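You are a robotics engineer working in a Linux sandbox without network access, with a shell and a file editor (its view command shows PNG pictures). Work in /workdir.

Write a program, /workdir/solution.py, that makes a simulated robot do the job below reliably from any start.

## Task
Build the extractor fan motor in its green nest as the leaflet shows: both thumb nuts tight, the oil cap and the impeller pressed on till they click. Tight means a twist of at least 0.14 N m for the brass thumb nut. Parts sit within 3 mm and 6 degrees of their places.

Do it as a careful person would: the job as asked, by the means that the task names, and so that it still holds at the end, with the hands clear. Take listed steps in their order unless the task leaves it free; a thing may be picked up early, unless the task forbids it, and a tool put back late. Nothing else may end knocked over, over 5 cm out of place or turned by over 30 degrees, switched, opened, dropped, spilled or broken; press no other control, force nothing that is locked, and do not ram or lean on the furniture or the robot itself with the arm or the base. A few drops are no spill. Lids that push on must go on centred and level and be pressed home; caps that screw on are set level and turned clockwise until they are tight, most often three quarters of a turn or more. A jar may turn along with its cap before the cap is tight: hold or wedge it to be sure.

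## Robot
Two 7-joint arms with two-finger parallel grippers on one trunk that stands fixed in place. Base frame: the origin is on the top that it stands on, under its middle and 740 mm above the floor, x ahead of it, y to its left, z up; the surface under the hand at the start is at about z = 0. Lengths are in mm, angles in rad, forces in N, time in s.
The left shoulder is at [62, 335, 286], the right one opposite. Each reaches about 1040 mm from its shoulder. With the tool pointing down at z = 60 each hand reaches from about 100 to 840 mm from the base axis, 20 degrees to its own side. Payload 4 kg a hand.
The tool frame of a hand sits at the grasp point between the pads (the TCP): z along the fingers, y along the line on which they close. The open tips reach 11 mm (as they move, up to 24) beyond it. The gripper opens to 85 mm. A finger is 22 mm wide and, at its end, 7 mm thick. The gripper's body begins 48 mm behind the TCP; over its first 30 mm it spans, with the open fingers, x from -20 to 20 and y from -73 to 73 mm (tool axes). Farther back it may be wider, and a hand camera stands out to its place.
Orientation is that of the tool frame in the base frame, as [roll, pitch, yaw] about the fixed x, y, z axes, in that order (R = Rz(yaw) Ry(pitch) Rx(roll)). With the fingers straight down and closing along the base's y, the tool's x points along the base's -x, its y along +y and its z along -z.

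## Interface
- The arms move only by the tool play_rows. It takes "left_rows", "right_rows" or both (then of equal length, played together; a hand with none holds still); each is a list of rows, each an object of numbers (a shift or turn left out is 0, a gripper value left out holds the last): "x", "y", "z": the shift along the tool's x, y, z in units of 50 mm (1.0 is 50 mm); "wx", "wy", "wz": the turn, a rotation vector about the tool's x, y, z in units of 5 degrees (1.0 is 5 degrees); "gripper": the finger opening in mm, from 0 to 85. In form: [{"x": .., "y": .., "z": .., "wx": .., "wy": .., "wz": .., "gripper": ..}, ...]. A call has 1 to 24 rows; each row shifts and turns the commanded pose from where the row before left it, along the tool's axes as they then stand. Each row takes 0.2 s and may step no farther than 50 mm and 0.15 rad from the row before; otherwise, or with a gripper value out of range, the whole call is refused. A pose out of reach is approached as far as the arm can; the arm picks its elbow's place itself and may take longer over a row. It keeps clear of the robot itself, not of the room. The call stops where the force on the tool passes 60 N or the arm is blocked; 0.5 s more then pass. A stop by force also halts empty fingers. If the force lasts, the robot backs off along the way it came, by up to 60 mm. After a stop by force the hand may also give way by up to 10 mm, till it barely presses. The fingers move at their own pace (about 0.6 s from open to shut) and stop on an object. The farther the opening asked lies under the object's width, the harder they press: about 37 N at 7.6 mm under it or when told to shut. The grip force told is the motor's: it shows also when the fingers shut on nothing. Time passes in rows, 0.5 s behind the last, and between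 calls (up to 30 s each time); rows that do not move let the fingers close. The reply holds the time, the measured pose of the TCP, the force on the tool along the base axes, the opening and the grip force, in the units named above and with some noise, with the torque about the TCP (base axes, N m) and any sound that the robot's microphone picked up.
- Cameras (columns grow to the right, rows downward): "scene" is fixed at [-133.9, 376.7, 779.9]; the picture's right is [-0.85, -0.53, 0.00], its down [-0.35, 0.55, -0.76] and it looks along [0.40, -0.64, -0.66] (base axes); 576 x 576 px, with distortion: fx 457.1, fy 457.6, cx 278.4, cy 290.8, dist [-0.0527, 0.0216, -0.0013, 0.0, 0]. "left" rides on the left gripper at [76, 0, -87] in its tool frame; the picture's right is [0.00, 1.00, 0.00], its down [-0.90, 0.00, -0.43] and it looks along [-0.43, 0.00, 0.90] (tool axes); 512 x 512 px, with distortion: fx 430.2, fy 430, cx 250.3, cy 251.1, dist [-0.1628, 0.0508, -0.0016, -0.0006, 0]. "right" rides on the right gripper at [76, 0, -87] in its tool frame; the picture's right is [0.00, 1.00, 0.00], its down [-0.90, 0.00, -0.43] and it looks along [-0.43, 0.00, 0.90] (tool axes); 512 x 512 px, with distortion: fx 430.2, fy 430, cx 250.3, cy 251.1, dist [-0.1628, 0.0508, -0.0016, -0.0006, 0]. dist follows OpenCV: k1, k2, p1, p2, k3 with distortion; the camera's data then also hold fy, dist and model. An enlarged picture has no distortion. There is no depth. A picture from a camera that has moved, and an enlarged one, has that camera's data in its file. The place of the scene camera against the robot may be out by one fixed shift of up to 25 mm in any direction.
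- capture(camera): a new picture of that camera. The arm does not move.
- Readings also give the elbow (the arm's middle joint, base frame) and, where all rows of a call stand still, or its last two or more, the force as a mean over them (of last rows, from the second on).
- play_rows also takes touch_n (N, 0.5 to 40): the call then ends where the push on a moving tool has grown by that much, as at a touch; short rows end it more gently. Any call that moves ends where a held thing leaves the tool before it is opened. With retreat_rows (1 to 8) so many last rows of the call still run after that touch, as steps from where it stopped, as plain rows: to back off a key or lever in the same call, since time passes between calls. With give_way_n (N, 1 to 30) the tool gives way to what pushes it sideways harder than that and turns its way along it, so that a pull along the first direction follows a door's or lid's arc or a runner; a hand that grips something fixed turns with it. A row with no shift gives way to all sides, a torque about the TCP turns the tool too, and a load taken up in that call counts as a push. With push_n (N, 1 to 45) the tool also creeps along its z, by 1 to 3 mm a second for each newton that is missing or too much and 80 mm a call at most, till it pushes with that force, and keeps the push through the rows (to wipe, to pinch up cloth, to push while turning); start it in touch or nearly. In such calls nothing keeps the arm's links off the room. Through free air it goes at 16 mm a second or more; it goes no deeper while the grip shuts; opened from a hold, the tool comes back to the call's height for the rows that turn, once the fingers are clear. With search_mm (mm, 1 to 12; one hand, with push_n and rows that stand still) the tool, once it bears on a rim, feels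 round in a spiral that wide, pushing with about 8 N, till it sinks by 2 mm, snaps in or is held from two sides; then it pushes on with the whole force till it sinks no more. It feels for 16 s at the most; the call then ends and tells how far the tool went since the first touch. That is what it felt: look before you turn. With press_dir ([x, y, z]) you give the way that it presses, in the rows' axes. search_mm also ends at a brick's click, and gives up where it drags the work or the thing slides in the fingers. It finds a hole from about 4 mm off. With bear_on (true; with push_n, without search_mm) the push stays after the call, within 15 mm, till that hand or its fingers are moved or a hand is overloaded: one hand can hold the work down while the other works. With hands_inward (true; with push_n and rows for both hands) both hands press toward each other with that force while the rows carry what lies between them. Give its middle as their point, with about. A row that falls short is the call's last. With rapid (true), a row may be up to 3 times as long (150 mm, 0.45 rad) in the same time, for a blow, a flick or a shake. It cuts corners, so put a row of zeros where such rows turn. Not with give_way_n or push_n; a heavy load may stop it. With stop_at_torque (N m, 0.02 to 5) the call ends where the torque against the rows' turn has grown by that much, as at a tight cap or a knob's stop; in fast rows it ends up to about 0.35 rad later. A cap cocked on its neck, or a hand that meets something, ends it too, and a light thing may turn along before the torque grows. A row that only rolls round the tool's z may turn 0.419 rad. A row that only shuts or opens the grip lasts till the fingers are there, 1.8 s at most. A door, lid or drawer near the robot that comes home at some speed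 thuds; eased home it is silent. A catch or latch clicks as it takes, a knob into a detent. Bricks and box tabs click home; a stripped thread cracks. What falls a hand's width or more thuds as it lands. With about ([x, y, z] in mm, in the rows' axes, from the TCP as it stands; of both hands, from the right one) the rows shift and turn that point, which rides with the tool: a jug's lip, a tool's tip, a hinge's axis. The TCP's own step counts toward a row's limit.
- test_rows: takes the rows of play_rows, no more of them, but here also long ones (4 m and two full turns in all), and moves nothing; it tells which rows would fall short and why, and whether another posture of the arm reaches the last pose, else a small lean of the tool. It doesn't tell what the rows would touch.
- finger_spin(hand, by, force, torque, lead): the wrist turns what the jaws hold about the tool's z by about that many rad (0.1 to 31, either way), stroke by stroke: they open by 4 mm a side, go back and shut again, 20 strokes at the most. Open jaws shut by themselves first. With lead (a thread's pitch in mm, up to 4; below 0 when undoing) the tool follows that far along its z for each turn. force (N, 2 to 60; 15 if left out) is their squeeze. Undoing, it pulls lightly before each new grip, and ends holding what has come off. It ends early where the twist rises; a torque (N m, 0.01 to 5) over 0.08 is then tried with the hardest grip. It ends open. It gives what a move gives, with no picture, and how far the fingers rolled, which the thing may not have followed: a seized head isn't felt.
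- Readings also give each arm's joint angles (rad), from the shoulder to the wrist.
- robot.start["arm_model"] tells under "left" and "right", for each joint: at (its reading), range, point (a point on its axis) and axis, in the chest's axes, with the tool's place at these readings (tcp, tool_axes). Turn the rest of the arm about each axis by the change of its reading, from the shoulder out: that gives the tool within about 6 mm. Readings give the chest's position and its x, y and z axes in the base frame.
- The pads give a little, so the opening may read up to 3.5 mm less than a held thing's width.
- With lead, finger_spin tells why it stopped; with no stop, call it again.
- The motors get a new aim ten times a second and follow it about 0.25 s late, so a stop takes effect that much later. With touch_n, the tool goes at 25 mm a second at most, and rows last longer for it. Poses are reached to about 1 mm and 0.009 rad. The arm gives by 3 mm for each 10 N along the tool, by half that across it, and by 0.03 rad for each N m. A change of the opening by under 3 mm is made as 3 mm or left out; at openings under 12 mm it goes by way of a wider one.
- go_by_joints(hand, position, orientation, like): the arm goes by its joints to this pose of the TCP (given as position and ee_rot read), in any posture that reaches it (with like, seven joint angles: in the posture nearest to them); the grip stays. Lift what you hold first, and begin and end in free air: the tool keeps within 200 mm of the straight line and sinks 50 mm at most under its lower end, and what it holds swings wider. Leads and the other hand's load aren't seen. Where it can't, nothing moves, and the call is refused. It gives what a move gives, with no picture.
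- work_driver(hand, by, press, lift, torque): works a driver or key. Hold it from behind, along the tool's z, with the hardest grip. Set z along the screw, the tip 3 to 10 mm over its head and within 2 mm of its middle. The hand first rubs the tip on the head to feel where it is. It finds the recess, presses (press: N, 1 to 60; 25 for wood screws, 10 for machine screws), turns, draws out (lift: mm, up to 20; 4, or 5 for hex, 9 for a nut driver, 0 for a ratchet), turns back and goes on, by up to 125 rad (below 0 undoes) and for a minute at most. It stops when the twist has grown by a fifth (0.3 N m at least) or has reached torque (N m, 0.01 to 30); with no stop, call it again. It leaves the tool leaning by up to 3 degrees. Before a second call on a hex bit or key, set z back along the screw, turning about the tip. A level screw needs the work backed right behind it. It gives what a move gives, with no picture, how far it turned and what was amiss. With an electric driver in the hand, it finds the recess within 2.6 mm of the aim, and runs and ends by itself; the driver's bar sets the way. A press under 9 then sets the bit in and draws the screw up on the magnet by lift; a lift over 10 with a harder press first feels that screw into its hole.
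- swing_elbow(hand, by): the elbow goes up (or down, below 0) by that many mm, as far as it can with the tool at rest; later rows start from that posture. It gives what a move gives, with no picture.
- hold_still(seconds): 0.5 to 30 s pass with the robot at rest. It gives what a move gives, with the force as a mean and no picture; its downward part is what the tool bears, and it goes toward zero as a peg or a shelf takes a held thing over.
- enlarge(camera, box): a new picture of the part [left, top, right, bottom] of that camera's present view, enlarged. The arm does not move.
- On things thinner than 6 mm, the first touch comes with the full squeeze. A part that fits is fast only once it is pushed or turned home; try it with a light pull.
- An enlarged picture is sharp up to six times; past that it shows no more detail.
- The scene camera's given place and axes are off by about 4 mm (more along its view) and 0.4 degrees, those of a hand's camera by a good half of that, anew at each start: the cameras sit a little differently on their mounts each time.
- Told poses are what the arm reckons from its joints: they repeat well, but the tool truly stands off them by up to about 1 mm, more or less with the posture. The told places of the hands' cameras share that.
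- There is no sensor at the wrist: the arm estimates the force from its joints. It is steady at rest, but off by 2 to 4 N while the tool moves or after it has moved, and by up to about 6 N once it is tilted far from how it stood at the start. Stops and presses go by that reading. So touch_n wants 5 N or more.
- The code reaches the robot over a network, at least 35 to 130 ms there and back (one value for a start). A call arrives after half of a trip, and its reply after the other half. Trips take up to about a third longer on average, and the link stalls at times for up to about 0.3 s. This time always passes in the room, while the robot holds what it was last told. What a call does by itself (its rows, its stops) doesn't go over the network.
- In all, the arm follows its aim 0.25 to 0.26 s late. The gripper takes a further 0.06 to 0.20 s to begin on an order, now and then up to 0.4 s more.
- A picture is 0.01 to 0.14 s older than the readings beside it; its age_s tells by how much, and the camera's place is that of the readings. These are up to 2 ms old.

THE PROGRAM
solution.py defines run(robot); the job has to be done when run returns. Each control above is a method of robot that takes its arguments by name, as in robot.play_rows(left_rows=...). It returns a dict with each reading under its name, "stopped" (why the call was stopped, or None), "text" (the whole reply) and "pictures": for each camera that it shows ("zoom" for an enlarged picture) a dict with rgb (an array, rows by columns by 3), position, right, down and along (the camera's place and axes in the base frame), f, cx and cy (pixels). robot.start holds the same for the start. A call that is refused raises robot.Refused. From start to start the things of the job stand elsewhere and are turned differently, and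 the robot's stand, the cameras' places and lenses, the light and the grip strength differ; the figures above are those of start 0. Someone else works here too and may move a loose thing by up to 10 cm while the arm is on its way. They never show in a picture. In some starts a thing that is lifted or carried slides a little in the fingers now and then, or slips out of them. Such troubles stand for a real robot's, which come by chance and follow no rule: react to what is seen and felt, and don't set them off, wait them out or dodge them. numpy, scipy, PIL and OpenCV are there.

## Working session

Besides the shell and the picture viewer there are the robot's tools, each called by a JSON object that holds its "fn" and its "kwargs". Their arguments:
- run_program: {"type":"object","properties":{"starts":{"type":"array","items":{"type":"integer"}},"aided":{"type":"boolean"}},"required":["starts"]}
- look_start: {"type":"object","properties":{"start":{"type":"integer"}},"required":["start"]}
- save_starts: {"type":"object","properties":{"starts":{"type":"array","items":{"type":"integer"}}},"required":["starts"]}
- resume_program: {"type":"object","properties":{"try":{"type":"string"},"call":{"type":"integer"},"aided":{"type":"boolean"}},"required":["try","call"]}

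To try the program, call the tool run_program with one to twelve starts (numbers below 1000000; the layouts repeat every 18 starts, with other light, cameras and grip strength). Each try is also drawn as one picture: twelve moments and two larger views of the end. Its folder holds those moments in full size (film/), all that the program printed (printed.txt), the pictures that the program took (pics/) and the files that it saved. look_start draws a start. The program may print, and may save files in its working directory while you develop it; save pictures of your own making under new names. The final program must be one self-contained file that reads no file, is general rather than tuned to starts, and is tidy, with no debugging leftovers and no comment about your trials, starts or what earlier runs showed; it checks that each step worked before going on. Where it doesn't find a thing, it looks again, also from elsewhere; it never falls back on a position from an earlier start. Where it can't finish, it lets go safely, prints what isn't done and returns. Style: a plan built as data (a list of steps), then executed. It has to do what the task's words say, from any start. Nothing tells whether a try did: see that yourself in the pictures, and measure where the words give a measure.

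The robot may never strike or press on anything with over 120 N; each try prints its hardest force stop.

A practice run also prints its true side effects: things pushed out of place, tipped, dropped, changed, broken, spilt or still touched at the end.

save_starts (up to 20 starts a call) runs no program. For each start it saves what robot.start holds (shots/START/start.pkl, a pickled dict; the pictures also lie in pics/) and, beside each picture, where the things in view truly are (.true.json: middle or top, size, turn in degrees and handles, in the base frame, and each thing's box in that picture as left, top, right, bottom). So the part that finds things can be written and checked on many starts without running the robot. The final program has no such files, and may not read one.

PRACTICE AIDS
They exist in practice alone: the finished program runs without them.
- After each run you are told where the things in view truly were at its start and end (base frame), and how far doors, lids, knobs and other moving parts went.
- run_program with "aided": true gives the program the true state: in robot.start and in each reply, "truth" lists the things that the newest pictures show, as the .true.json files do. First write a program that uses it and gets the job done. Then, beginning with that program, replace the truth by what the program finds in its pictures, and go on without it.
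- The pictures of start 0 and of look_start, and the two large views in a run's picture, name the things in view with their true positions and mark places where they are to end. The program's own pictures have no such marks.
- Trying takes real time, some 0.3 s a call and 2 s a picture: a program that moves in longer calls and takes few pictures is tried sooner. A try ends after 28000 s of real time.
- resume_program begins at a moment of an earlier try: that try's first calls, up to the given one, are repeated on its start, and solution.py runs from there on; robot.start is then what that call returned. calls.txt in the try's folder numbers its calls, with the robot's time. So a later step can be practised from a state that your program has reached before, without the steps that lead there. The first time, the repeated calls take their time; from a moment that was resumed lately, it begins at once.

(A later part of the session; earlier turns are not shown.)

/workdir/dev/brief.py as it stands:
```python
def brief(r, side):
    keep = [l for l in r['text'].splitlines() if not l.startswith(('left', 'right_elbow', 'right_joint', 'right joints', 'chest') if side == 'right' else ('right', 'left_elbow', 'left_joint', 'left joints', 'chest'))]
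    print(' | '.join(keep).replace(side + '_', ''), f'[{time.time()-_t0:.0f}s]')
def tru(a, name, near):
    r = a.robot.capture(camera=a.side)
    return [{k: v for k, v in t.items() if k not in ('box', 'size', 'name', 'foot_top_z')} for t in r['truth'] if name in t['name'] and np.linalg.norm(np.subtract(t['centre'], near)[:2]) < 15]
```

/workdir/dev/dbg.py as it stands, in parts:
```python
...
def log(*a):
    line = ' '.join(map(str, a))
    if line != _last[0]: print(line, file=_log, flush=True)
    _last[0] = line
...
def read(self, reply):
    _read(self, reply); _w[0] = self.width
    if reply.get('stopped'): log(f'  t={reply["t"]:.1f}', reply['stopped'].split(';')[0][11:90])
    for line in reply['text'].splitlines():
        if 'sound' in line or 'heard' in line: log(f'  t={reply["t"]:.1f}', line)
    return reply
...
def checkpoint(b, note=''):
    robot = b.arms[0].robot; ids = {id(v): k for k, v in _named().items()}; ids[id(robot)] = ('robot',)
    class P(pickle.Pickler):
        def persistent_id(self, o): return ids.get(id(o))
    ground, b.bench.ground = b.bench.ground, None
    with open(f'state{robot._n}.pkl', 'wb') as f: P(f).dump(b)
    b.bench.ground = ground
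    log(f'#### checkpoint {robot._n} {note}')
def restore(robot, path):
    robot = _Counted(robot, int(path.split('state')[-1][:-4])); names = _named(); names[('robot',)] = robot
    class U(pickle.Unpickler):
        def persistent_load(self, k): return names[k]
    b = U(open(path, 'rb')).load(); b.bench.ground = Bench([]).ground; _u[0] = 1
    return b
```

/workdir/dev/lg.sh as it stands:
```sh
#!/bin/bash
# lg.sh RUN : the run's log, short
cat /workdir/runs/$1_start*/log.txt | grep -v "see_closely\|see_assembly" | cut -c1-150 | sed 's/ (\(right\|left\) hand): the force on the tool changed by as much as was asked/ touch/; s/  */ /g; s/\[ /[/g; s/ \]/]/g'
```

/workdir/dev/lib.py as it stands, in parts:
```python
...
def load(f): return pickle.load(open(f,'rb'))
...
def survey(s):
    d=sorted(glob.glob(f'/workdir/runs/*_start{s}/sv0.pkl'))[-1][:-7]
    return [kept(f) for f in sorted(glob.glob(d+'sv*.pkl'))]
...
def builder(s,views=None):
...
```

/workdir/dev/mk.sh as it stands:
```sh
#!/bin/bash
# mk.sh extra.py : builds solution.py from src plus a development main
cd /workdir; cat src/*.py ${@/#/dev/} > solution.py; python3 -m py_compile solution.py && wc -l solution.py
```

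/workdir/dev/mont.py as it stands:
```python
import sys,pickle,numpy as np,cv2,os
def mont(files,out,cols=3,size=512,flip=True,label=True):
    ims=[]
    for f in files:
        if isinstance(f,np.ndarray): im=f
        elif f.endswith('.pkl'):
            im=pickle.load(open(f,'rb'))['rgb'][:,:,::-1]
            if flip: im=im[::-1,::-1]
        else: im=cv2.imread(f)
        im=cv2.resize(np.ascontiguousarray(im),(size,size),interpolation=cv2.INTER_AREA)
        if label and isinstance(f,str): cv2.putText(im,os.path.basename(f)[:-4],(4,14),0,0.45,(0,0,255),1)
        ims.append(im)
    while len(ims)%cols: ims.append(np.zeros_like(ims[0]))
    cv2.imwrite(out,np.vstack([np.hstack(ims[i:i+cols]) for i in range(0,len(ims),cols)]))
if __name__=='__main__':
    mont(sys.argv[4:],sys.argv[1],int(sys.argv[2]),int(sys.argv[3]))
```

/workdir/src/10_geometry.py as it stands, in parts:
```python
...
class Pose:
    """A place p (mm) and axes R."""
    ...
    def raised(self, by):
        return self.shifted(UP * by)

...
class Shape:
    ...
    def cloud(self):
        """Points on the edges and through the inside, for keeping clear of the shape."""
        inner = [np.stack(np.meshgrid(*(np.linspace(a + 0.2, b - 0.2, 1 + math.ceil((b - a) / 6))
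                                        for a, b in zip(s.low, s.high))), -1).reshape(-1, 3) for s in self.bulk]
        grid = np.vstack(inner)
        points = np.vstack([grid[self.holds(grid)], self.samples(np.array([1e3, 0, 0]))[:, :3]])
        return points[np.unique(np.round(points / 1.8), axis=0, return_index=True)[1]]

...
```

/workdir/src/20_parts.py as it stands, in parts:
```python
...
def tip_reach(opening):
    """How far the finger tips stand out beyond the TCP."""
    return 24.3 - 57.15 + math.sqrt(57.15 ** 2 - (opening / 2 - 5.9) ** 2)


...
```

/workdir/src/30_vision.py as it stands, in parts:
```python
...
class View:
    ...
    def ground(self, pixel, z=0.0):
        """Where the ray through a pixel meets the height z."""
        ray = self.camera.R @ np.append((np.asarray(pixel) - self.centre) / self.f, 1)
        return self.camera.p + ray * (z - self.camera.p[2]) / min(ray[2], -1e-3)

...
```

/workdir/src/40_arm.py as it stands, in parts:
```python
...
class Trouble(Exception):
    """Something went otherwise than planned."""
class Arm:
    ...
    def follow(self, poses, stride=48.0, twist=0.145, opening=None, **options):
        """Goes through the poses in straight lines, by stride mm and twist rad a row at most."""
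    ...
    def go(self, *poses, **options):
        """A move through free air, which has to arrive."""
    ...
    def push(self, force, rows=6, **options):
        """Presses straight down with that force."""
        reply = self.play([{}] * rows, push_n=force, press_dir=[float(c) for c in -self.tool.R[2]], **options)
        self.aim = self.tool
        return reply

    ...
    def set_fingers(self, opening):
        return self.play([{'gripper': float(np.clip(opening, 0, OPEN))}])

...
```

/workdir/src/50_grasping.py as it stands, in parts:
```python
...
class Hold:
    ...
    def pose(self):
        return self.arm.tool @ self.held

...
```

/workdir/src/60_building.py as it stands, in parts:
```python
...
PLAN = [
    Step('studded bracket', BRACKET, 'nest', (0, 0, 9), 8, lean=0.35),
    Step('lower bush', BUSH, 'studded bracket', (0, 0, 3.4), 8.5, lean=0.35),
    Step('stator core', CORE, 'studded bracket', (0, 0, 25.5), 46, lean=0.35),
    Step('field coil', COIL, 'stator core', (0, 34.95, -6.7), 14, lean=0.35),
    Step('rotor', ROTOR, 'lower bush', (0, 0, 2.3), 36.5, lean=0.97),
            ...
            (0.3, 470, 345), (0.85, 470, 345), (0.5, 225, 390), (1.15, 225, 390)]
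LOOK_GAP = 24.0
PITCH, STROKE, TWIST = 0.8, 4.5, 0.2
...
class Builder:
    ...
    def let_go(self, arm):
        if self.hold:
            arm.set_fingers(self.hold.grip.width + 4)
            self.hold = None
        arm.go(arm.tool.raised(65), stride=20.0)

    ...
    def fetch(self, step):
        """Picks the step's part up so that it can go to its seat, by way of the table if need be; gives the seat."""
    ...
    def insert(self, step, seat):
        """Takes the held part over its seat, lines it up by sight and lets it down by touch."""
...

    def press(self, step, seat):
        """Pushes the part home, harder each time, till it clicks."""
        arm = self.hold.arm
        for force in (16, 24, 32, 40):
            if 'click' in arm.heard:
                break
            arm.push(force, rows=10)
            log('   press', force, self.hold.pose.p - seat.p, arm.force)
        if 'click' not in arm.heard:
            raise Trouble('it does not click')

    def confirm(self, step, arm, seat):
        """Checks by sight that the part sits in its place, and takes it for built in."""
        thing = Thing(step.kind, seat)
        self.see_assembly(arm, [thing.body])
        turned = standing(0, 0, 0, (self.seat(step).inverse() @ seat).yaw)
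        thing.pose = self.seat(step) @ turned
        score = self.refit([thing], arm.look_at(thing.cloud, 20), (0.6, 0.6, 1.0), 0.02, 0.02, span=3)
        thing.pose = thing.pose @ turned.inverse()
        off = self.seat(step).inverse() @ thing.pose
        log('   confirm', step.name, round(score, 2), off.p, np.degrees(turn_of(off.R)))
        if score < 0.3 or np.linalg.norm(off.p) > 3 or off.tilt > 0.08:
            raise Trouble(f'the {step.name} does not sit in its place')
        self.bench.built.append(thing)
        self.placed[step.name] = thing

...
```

{"fn": "resume_program", "kwargs": {"try": "024_start14", "call": 306, "aided": true}}

```text
start 14: the program crashed; ended at 600 s after 48 calls; force stops 0; side effects: pole upper is still touched; pole cap is still touched; picture: runs/025_start14/film.png
truly, at the start (base frame, mm): studded bracket middle [193.0, -346.0, 36.0], turned -41.0 degrees; bronze bush middle [291.0, -135.0, 9.0], turned -47.0 degrees; stator core middle [307.0, 5.0, 8.0], turned 72.0 degrees; field coil middle [186.0, -55.0, 17.0], turned -169.0 degrees; small cage rotor middle [266.0, -225.0, 48.0], turned 153.0 degrees; shaft spacer middle [251.0, -268.0, 5.0], turned 82.0 degrees; bridge bracket middle [171.0, -236.0, 14.0], turned 160.0 degrees; bronze bush middle [404.0, -16.0, 9.0], turned -55.0 degrees; felt oil ring middle [507.0, -260.0, 4.0], turned -17.0 degrees; brass thumb nut middle [420.0, -360.0, 10.0], turned 143.0 degrees; brass thumb nut middle [509.0, -218.0, 10.0], turned 95.0 degrees; oil cap middle [347.0, -368.0, 10.0], turned -3.0 degrees; impeller middle [486.0, -19.0, 12.0], turned -180.0 degrees; domed wire guard middle [405.0, 177.0, 30.0], turned -90.0 degrees; rotor block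 middle [520.0, -155.0, 10.0], turned -90.0 degrees; centre cap middle [250.0, 120.0, 10.0], turned -90.0 degrees
truly, at the end (base frame, mm): studded bracket middle [375.0, -205.0, 45.0], turned -90.0 degrees; bronze bush middle [375.0, -205.0, 78.0], turned -1.0 degrees; stator core middle [388.0, -204.0, 44.0], turned -90.0 degrees; field coil middle [417.0, -204.0, 46.0], turned -90.0 degrees; small cage rotor middle [375.0, -205.0, 63.0], turned 131.0 degrees; bridge bracket middle [375.0, -204.0, 65.0], turned -90.0 degrees; felt oil ring middle [375.0, -205.0, 91.0], turned -31.0 degrees; brass thumb nut middle [375.0, -173.0, 81.0], turned -169.0 degrees; brass thumb nut middle [375.0, -237.0, 81.0], turned 68.0 degrees; oil cap middle [375.0, -205.0, 89.0], turned 61.0 degrees; impeller middle [486.0, -19.0, 12.0], turned -180.0 degrees; rotor block middle [520.0, -155.0, 10.0], turned -90.0 degrees; extractor motor leaflet middle [684.0, -134.0, 133.0], turned -85.0 degrees; centre cap middle [250.0, 120.0, 10.0], turned -90.0 degrees; push-on retainer middle [250.0, 335.0, 8.0], turned -90.0 degrees; steel clamp disc middle [250.0, 465.0, 6.0], turned -90.0 degrees
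['stopped', 'text', 't', 'left_position', 'left_ee_rot', 'left_ft_force', 'left_ft_torque', 'left_grip_width', 'left_gripper_force', 'left_joint angles', 'left_elbow', 'right_position', 'right_ee_rot', 'right_ft_force', 'right_ft_torque', 'right_grip_width', 'right_gripper_force', 'right_joint angles', 'right_elbow', 'chest position', 'chest axes', '4.95 times; it has an f, cx and cy of its own', 'truth', 'pictures', 'arm_model']
Traceback (most recent call last):
  File "solution.py", line 1678, in run
    checkpoint(b, 'before ' + step.finish); getattr(b, step.finish)(step, seat)
                                            ~~~~~~~~~~~~~~~~~~~~~~~^^^^^^^^^^^^
  File "solution.py", line 1616, in g
    return f(self, *a, **k)
  File "solution.py", line 1518, in press
    raise Trouble('it does not click')
<run_path>.Trouble: it does not click
```

```bash
cd /workdir && dev/lg.sh 025; tail -22 runs/025_start14/calls.txt | cut -c1-220
```

```text
#### checkpoint 306 felt ring
pick felt ring at [509. -261. 4.] tilt 0 right lean 0 w 17.6 open 29.6 [31s]
insert felt ring [40s]
 fit003 see_held felt ring score 0.66 moved [0.51 0.53 1.37] turned [-0.14 -0.28 -0.31] at [376.72 -203.99 137.84]
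 fit006 see_shaft shaft end score 0.83 moved [-0.11 -0.12 0.] turned [-0.28 -0.06 -0.] at [376.92 -205.13 16.91]
 fit007 see_held felt ring score 0.66 moved [0.28 -0.54 0.15] turned [-0.01 -0.04 -0.39] at [377. -204.97 121.69]
 hover [0.72 -0.15 2.7]
 gap [0.71 -0.33 -1.7] [0.5, -0.8, 4.0]
width 16.8 
confirm felt ring [67s]
 fit012 confirm felt ring score 0.75 moved [-0.32 -0.28 0.63] turned [-0.34 -0.69 -0.] at [376.74 -204.98 88.43]
 confirm felt ring 0.75 [0.3 -0.27 0.63] [0.69 -0.35 -0.]
#### checkpoint 331 oil cap
pick oil cap at [348. -369. 8.] tilt 0 right lean 0 w 24.8 open 36.8 [71s]
insert oil cap [78s]
 fit015 see_held oil cap score 0.77 moved [0.12 -0.92 -0.02] turned [-0.17 0.04 0.08] at [376.67 -206.3 135.95]
 fit018 see_shaft shaft end score 0.87 moved [-0.07 -0.23 0.01] turned [0.1 -0.08 -0.] at [376.67 -203.77 16.87]
 fit019 see_held oil cap score 0.76 moved [0.14 -0.09 -0.07] turned [0.09 -0.15 0.05] at [376.73 -203.4 121.08]
 hover [-0.43 0.02 2.54]
 t=589.7 row 16 touch
 gap [-0.04 -0.1 1.85] [0.6, -0.4, 0.6]
width 24.7 
#### checkpoint 350 before press
press oil cap [99s]
 t=592.3 heard: snap
 press 16 [0.31 0.17 -0.55] [-2.6, -0.2, 14.7]
 press 24 [0.87 1.41 -9.85] [-4.6, 0.3, 21.8]
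 press 32 [0.99 1.64 -17.05] [-6.0, -0.6, 31.4]
 press 40 [1.15 1.75 -17.16] [-7.7, -1.4, 38.7]
333 570.5 s enlarge
334 571.5 s play_rows
335 573.8 s play_rows
336 575.0 s play_rows
337 576.6 s play_rows
338 580.1 s play_rows
339 580.2 s enlarge
340 580.4 s enlarge
341 580.8 s enlarge
342 581.1 s enlarge
343 582.5 s play_rows
344 582.6 s enlarge
345 582.8 s enlarge
346 583.2 s enlarge
347 584.2 s play_rows
348 585.0 s play_rows
349 585.8 s play_rows
350 589.7 s play_rows
351 592.3 s play_rows
352 594.9 s play_rows
353 597.5 s play_rows
354 600.1 s play_rows
```

View /workdir/runs/025_start14/film.png

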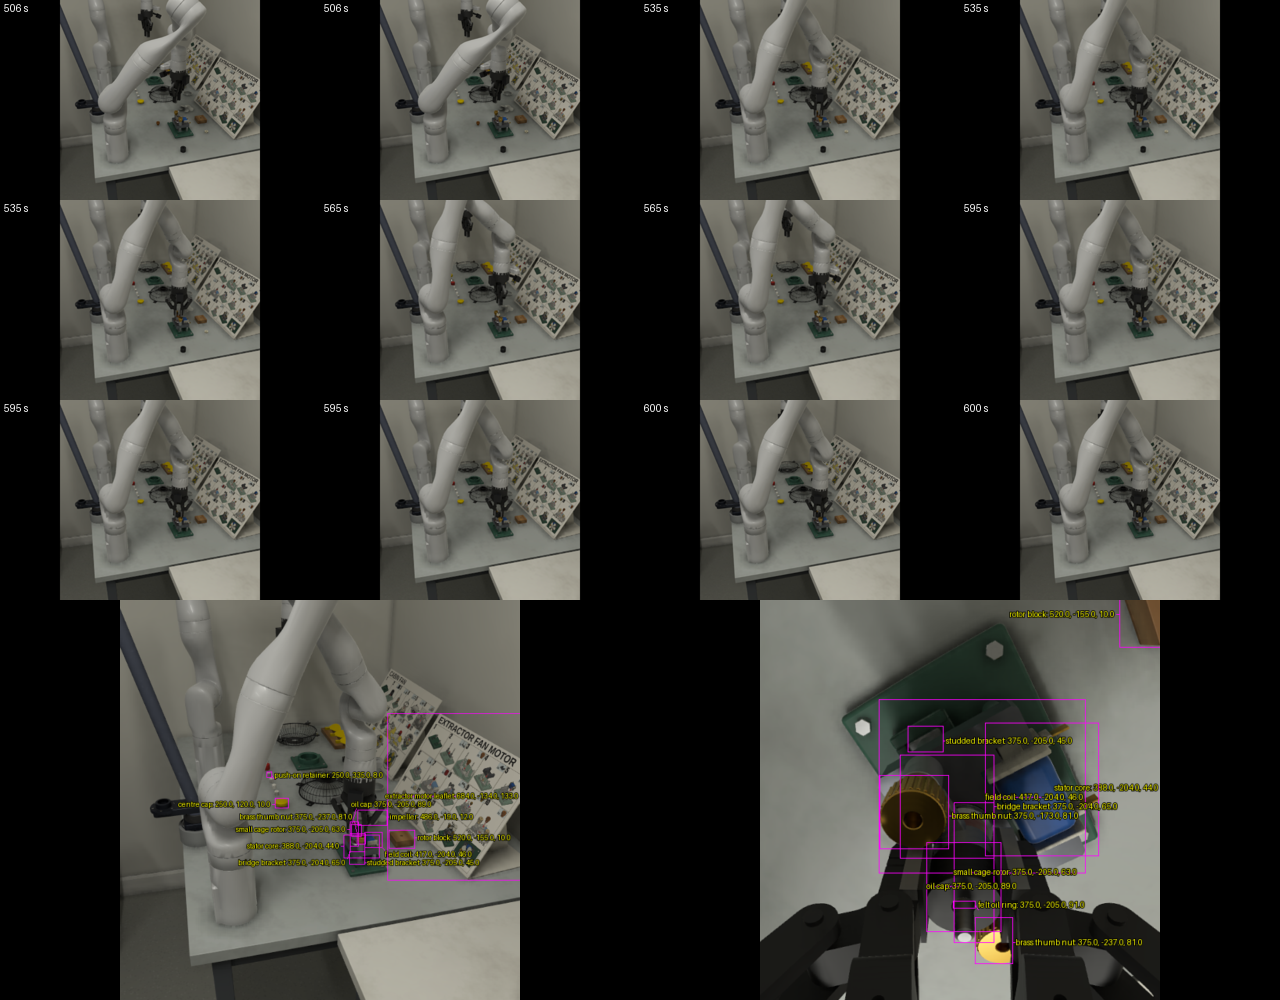

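```bash
cd /workdir && python3 - <<'E'
def sub(p,a,b):
    s=open(p).read(); assert a in s,(p,a); open(p,'w').write(s.replace(a,b,1))
p='src/60_building.py'
s=open(p).read(); i=s.index('    def press('); j=s.index('    def confirm(')
s=s[:i]+'''    def press(self, step, seat):
        """Pushes the part home till it clicks: in the grip at first, then with the finger tips on its top."""
        def clicked():
            return 'snap' in arm.heard or 'click' in arm.heard

        hold, arm = self.hold, self.hold.arm
        if not clicked():
            arm.push(16, rows=10)
            log('   press', hold.pose.p - seat.p, arm.force, arm.heard)
        if not clicked():
            top = Pose([*hold.pose.p[:2], seat.p[2] + step.short + step.kind.shape.high[2] + tip_reach(TIP_GAP) + 4], arm.aim.R)
            self.let_go(arm)
            arm.set_fingers(TIP_GAP)
            arm.go(top)
            arm.follow([top.raised(-step.short - 6)], stride=2.5, touch_n=7)
        for force in (20, 30, 40):
            if not clicked():
                arm.push(force, rows=10)
                log('   press', force, arm.tool.p[2] - tip_reach(TIP_GAP) - seat.p[2] - step.kind.shape.high[2], arm.force, arm.heard)
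        if not clicked():
            raise Trouble('it does not click')

'''+s[j:]
s=s.replace("LOOK_GAP = 24.0","LOOK_GAP, TIP_GAP = 24.0, 8.0")
open(p,'w').write(s)
E
cat > dev/e9.py <<'E'
def run(robot):
    b = restore(robot, '/workdir/runs/025_start14/state350.pkl')
    step = PLAN[11]; arm = b.hold.arm; seat = b.seat(step)
    b.press(step, seat); b.let_go(arm); b.confirm(step, arm, seat)
    for step in PLAN[12:]:
        checkpoint(b, step.name)
        seat = b.insert(step, b.fetch(step))
        arm = b.hold.arm
        log('width', arm.width, arm.heard)
        if step.finish != 'set':
            checkpoint(b, 'before ' + step.finish); getattr(b, step.finish)(step, seat)
        b.let_go(arm); b.confirm(step, arm, seat)
    checkpoint(b, 'end')
E
dev/mk.sh dbg.py brief.py e9.py
```

```text
1690 solution.py
```

{"fn": "resume_program", "kwargs": {"try": "025_start14", "call": 350, "aided": true}}

```text
start 14: the program ran to its end; ended at 637 s after 39 calls; force stops 0; side effects: none; picture: runs/026_start14/film.png
truly, at the start (base frame, mm): studded bracket middle [193.0, -346.0, 36.0], turned -41.0 degrees; bronze bush middle [291.0, -135.0, 9.0], turned -47.0 degrees; stator core middle [307.0, 5.0, 8.0], turned 72.0 degrees; field coil middle [186.0, -55.0, 17.0], turned -169.0 degrees; small cage rotor middle [266.0, -225.0, 48.0], turned 153.0 degrees; shaft spacer middle [251.0, -268.0, 5.0], turned 82.0 degrees; bridge bracket middle [171.0, -236.0, 14.0], turned 160.0 degrees; bronze bush middle [404.0, -16.0, 9.0], turned -55.0 degrees; felt oil ring middle [507.0, -260.0, 4.0], turned -17.0 degrees; brass thumb nut middle [420.0, -360.0, 10.0], turned 143.0 degrees; brass thumb nut middle [509.0, -218.0, 10.0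], turned 95.0 degrees; oil cap middle [347.0, -368.0, 10.0], turned -3.0 degrees; impeller middle [486.0, -19.0, 12.0], turned -180.0 degrees; domed wire guard middle [405.0, 177.0, 30.0], turned -90.0 degrees; rotor block middle [520.0, -155.0, 10.0], turned -90.0 degrees; centre cap middle [250.0, 120.0, 10.0], turned -90.0 degrees
truly, at the end (base frame, mm): studded bracket middle [375.0, -205.0, 46.0], turned -90.0 degrees; stator core middle [388.0, -204.0, 44.0], turned -89.0 degrees; field coil middle [416.0, -204.0, 46.0], turned -89.0 degrees; small cage rotor middle [375.0, -205.0, 64.0], turned 131.0 degrees; bridge bracket middle [375.0, -205.0, 65.0], turned -89.0 degrees; brass thumb nut middle [375.0, -173.0, 81.0], turned -169.0 degrees; brass thumb nut middle [375.0, -237.0, 81.0], turned 68.0 degrees; oil cap middle [375.0, -205.0, 89.0], turned 68.0 degrees; impeller middle [374.0, -205.0, 111.0], turned -161.0 degrees; rotor block middle [520.0, -155.0, 10.0], turned -90.0 degrees; extractor motor leaflet middle [684.0, -134.0, 133.0], turned -85.0 degrees; push-on retainer middle [250.0, 335.0, 8.0], turned -90.0 degrees; steel clamp disc middle [250.0, 465.0, 6.0], turned -90.0 degrees; push-on retainer middle [250.0, 288.0, 8.0], turned -90.0 degrees; push-on retainer middle [250.0, 241.0, 8.0], turned -90.0 degrees; domed wire guard middle [405.0, 177.0, 30.0], turned -90.0 degrees
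```

```bash
cd /workdir && dev/lg.sh 026; ls runs/026_start14/*.jpg | wc -l; python3 - <<'E'
import sys; sys.path.insert(0,'dev')
from lib import *
d=load('runs/003_start0/leaf.pkl'); print(type(d), d.keys() if isinstance(d,dict) else len(d))
import glob
fs=sorted(glob.glob('runs/026_start14/fit*.jpg'))
mont([fs[2],fs[4],fs[7],fs[-1],'runs/003_start0/p21.pkl','runs/003_start0/p22.pkl','runs/003_start0/p23.pkl','runs/003_start0/p24.pkl'],'tmp/m.png',4,420,flip=False)
E
```

```text
press oil cap [57s]
 t=592.3 heard: snap
 press [0.29 0.48 -0.35] [-2.6, -0.2, 14.7] snap
confirm oil cap [68s]
 fit003 confirm oil cap score 0.82 moved [0.17 0.38 1.14] turned [-0.32 -0.17 0.01] at [376.64 -203.31 81.42]
 confirm oil cap 0.82 [-0.32 0.2 1.14] [0.17 -0.32 0.01]
#### checkpoint 357 impeller
pick impeller at [491. -19. 11.] tilt 0 right lean 0 w 18 open 30 [72s]
insert impeller [80s]
 fit006 see_held impeller score 0.57 moved [0.41 -0.16 0.48] turned [-0.14 -0.19 -0.09] at [376.88 -203.56 136.66]
 fit009 see_shaft shaft end score 0.10 moved [-3.51 -3.17 0.] turned [0.36 0.24 -0.] at [373.25 -206.77 17.16]
 fit010 see_held impeller score 0.52 moved [0.24 0.02 0.28] turned [-0.03 -0.15 -0.] at [377.17 -203.62 121.24]
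 hover [0.06 0.18 2.3]
 t=619.9 row 9 touch
 gap [0.65 0.54 1.31] [1.4, -1.3, 0.1]
width 18.0 
#### checkpoint 376 before press
press impeller [99s]
 press [1.51 1.23 0.61] [-0.5, -2.3, 17.6] 
 t=633.4 heard: snap
 press 20 -1.6973615799819548 [-2.2, -1.0, 19.7] snap
confirm impeller [125s]
 fit015 confirm impeller score 0.66 moved [0.17 0.33 -0.11] turned [-0.2 -0.15 0.14] at [377.4 -203.86 101.43]
 confirm impeller 0.66 [-0.28 0.2 -0.1] [0.15 -0.2 0.14]
#### checkpoint 389 end
15
<class 'dict'> dict_keys(['position', 'right', 'down', 'along', 'f', 'cx', 'cy', 'fy', 'dist', 'model', 'age_s', 'rgb'])
```

View /workdir/tmp/m.png

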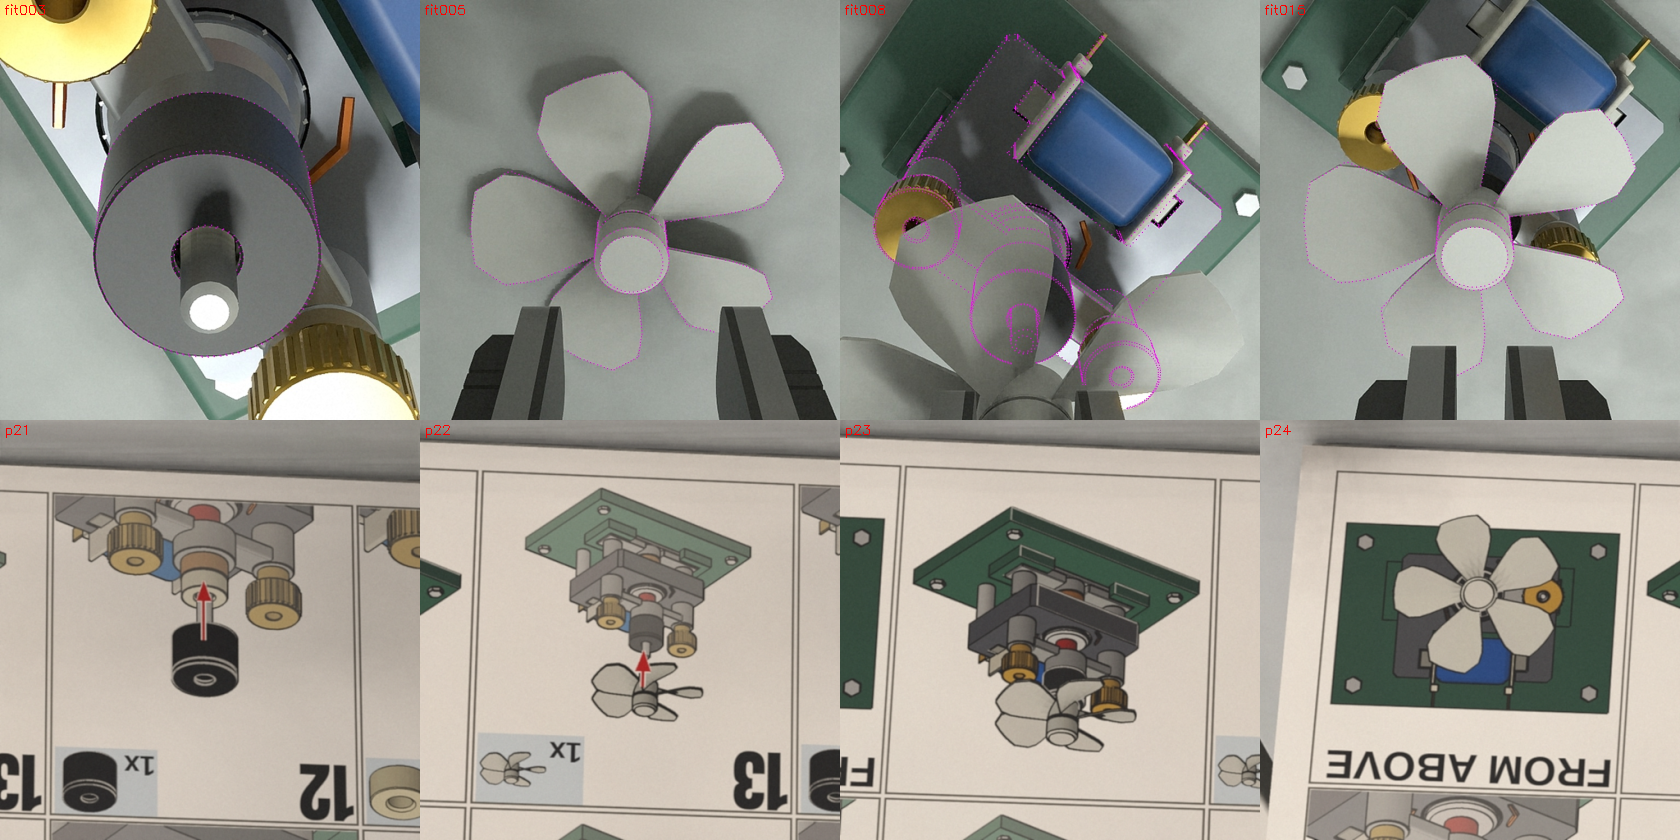

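```bash
cd /workdir; cat > dev/t20.py <<'E'
from lib import *
ims=[]
for s in (14,10):
    b=builder(s); im=np.where(cv2.morphologyEx((~b.bench.open).astype(np.uint8),cv2.MORPH_OPEN,np.ones((3,3),np.uint8))[...,None]==0,220,90).astype(np.uint8).repeat(3,2); im=cv2.resize(im,None,fx=2,fy=2,interpolation=cv2.INTER_NEAREST)
    B=b.bench
    for t in B.things:
        c=((t.cloud[:,:2]-B.ORIGIN)/B.CELL*2+1).astype(int); im[c[:,0],c[:,1]]=(0,0,255)
    for v in survey(s):
        q=np.array([v.ground(p*v.size)[:2] for p in [(0,0),(0,1),(1,1),(1,0)]]); cv2.polylines(im,[((q-B.ORIGIN)/2)[:,::-1].astype(np.int32)],True,(255,128,0),1)
    for x,y,r in B.posts: cv2.circle(im,(int((y+1000)/2),int((x+200)/2)),int(r/2),(0,160,0),2)
    ims.append(im[::-1,::-1])
cv2.imwrite('/workdir/tmp/m.png',np.hstack(ims))
E
cd dev; python3 t20.py
```

```text
Traceback (most recent call last):
  File "/workdir/dev/t20.py", line 4, in <module>
    b=builder(s); im=np.where(cv2.morphologyEx((~b.bench.open).astype(np.uint8),cv2.MORPH_OPEN,np.ones((3,3),np.uint8))[...,None]==0,220,90).astype(np.uint8).repeat(3,2); im=cv2.resize(im,None,fx=2,fy=2,interpolation=cv2.INTER_NEAREST)
  File "/workdir/dev/lib.py", line 55, in builder
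    B=b.bench; B.update(views or survey(s))
                                 ~~~~~~^^^
  File "/workdir/dev/lib.py", line 30, in survey
    d=sorted(glob.glob(f'/workdir/runs/*_start{s}/sv0.pkl'))[-1][:-7]
      ~~~~~~~~~~~~~~~~~~~~~~~~~~~~~~~~~~~~~~~~~~~~~~~~~~~~~~^^^^
IndexError: list index out of range
```

View /workdir/tmp/m.png

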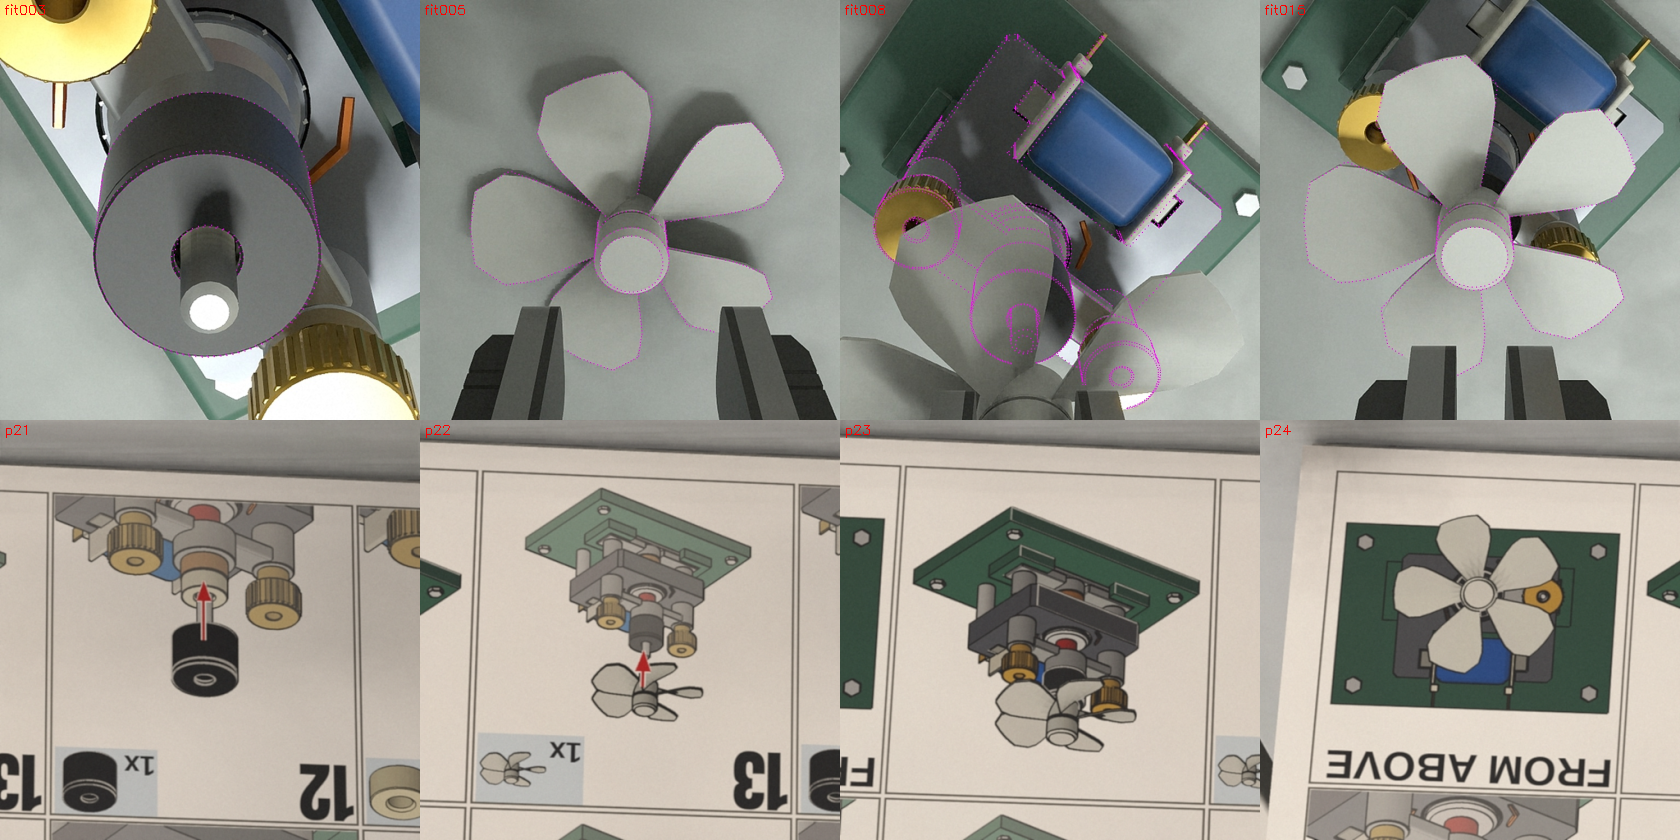

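```bash
cd /workdir/dev; sed -i 's/for s in (14,10)/for s in (14,11)/' t20.py; python3 t20.py && echo ok
```

```text
ok
```

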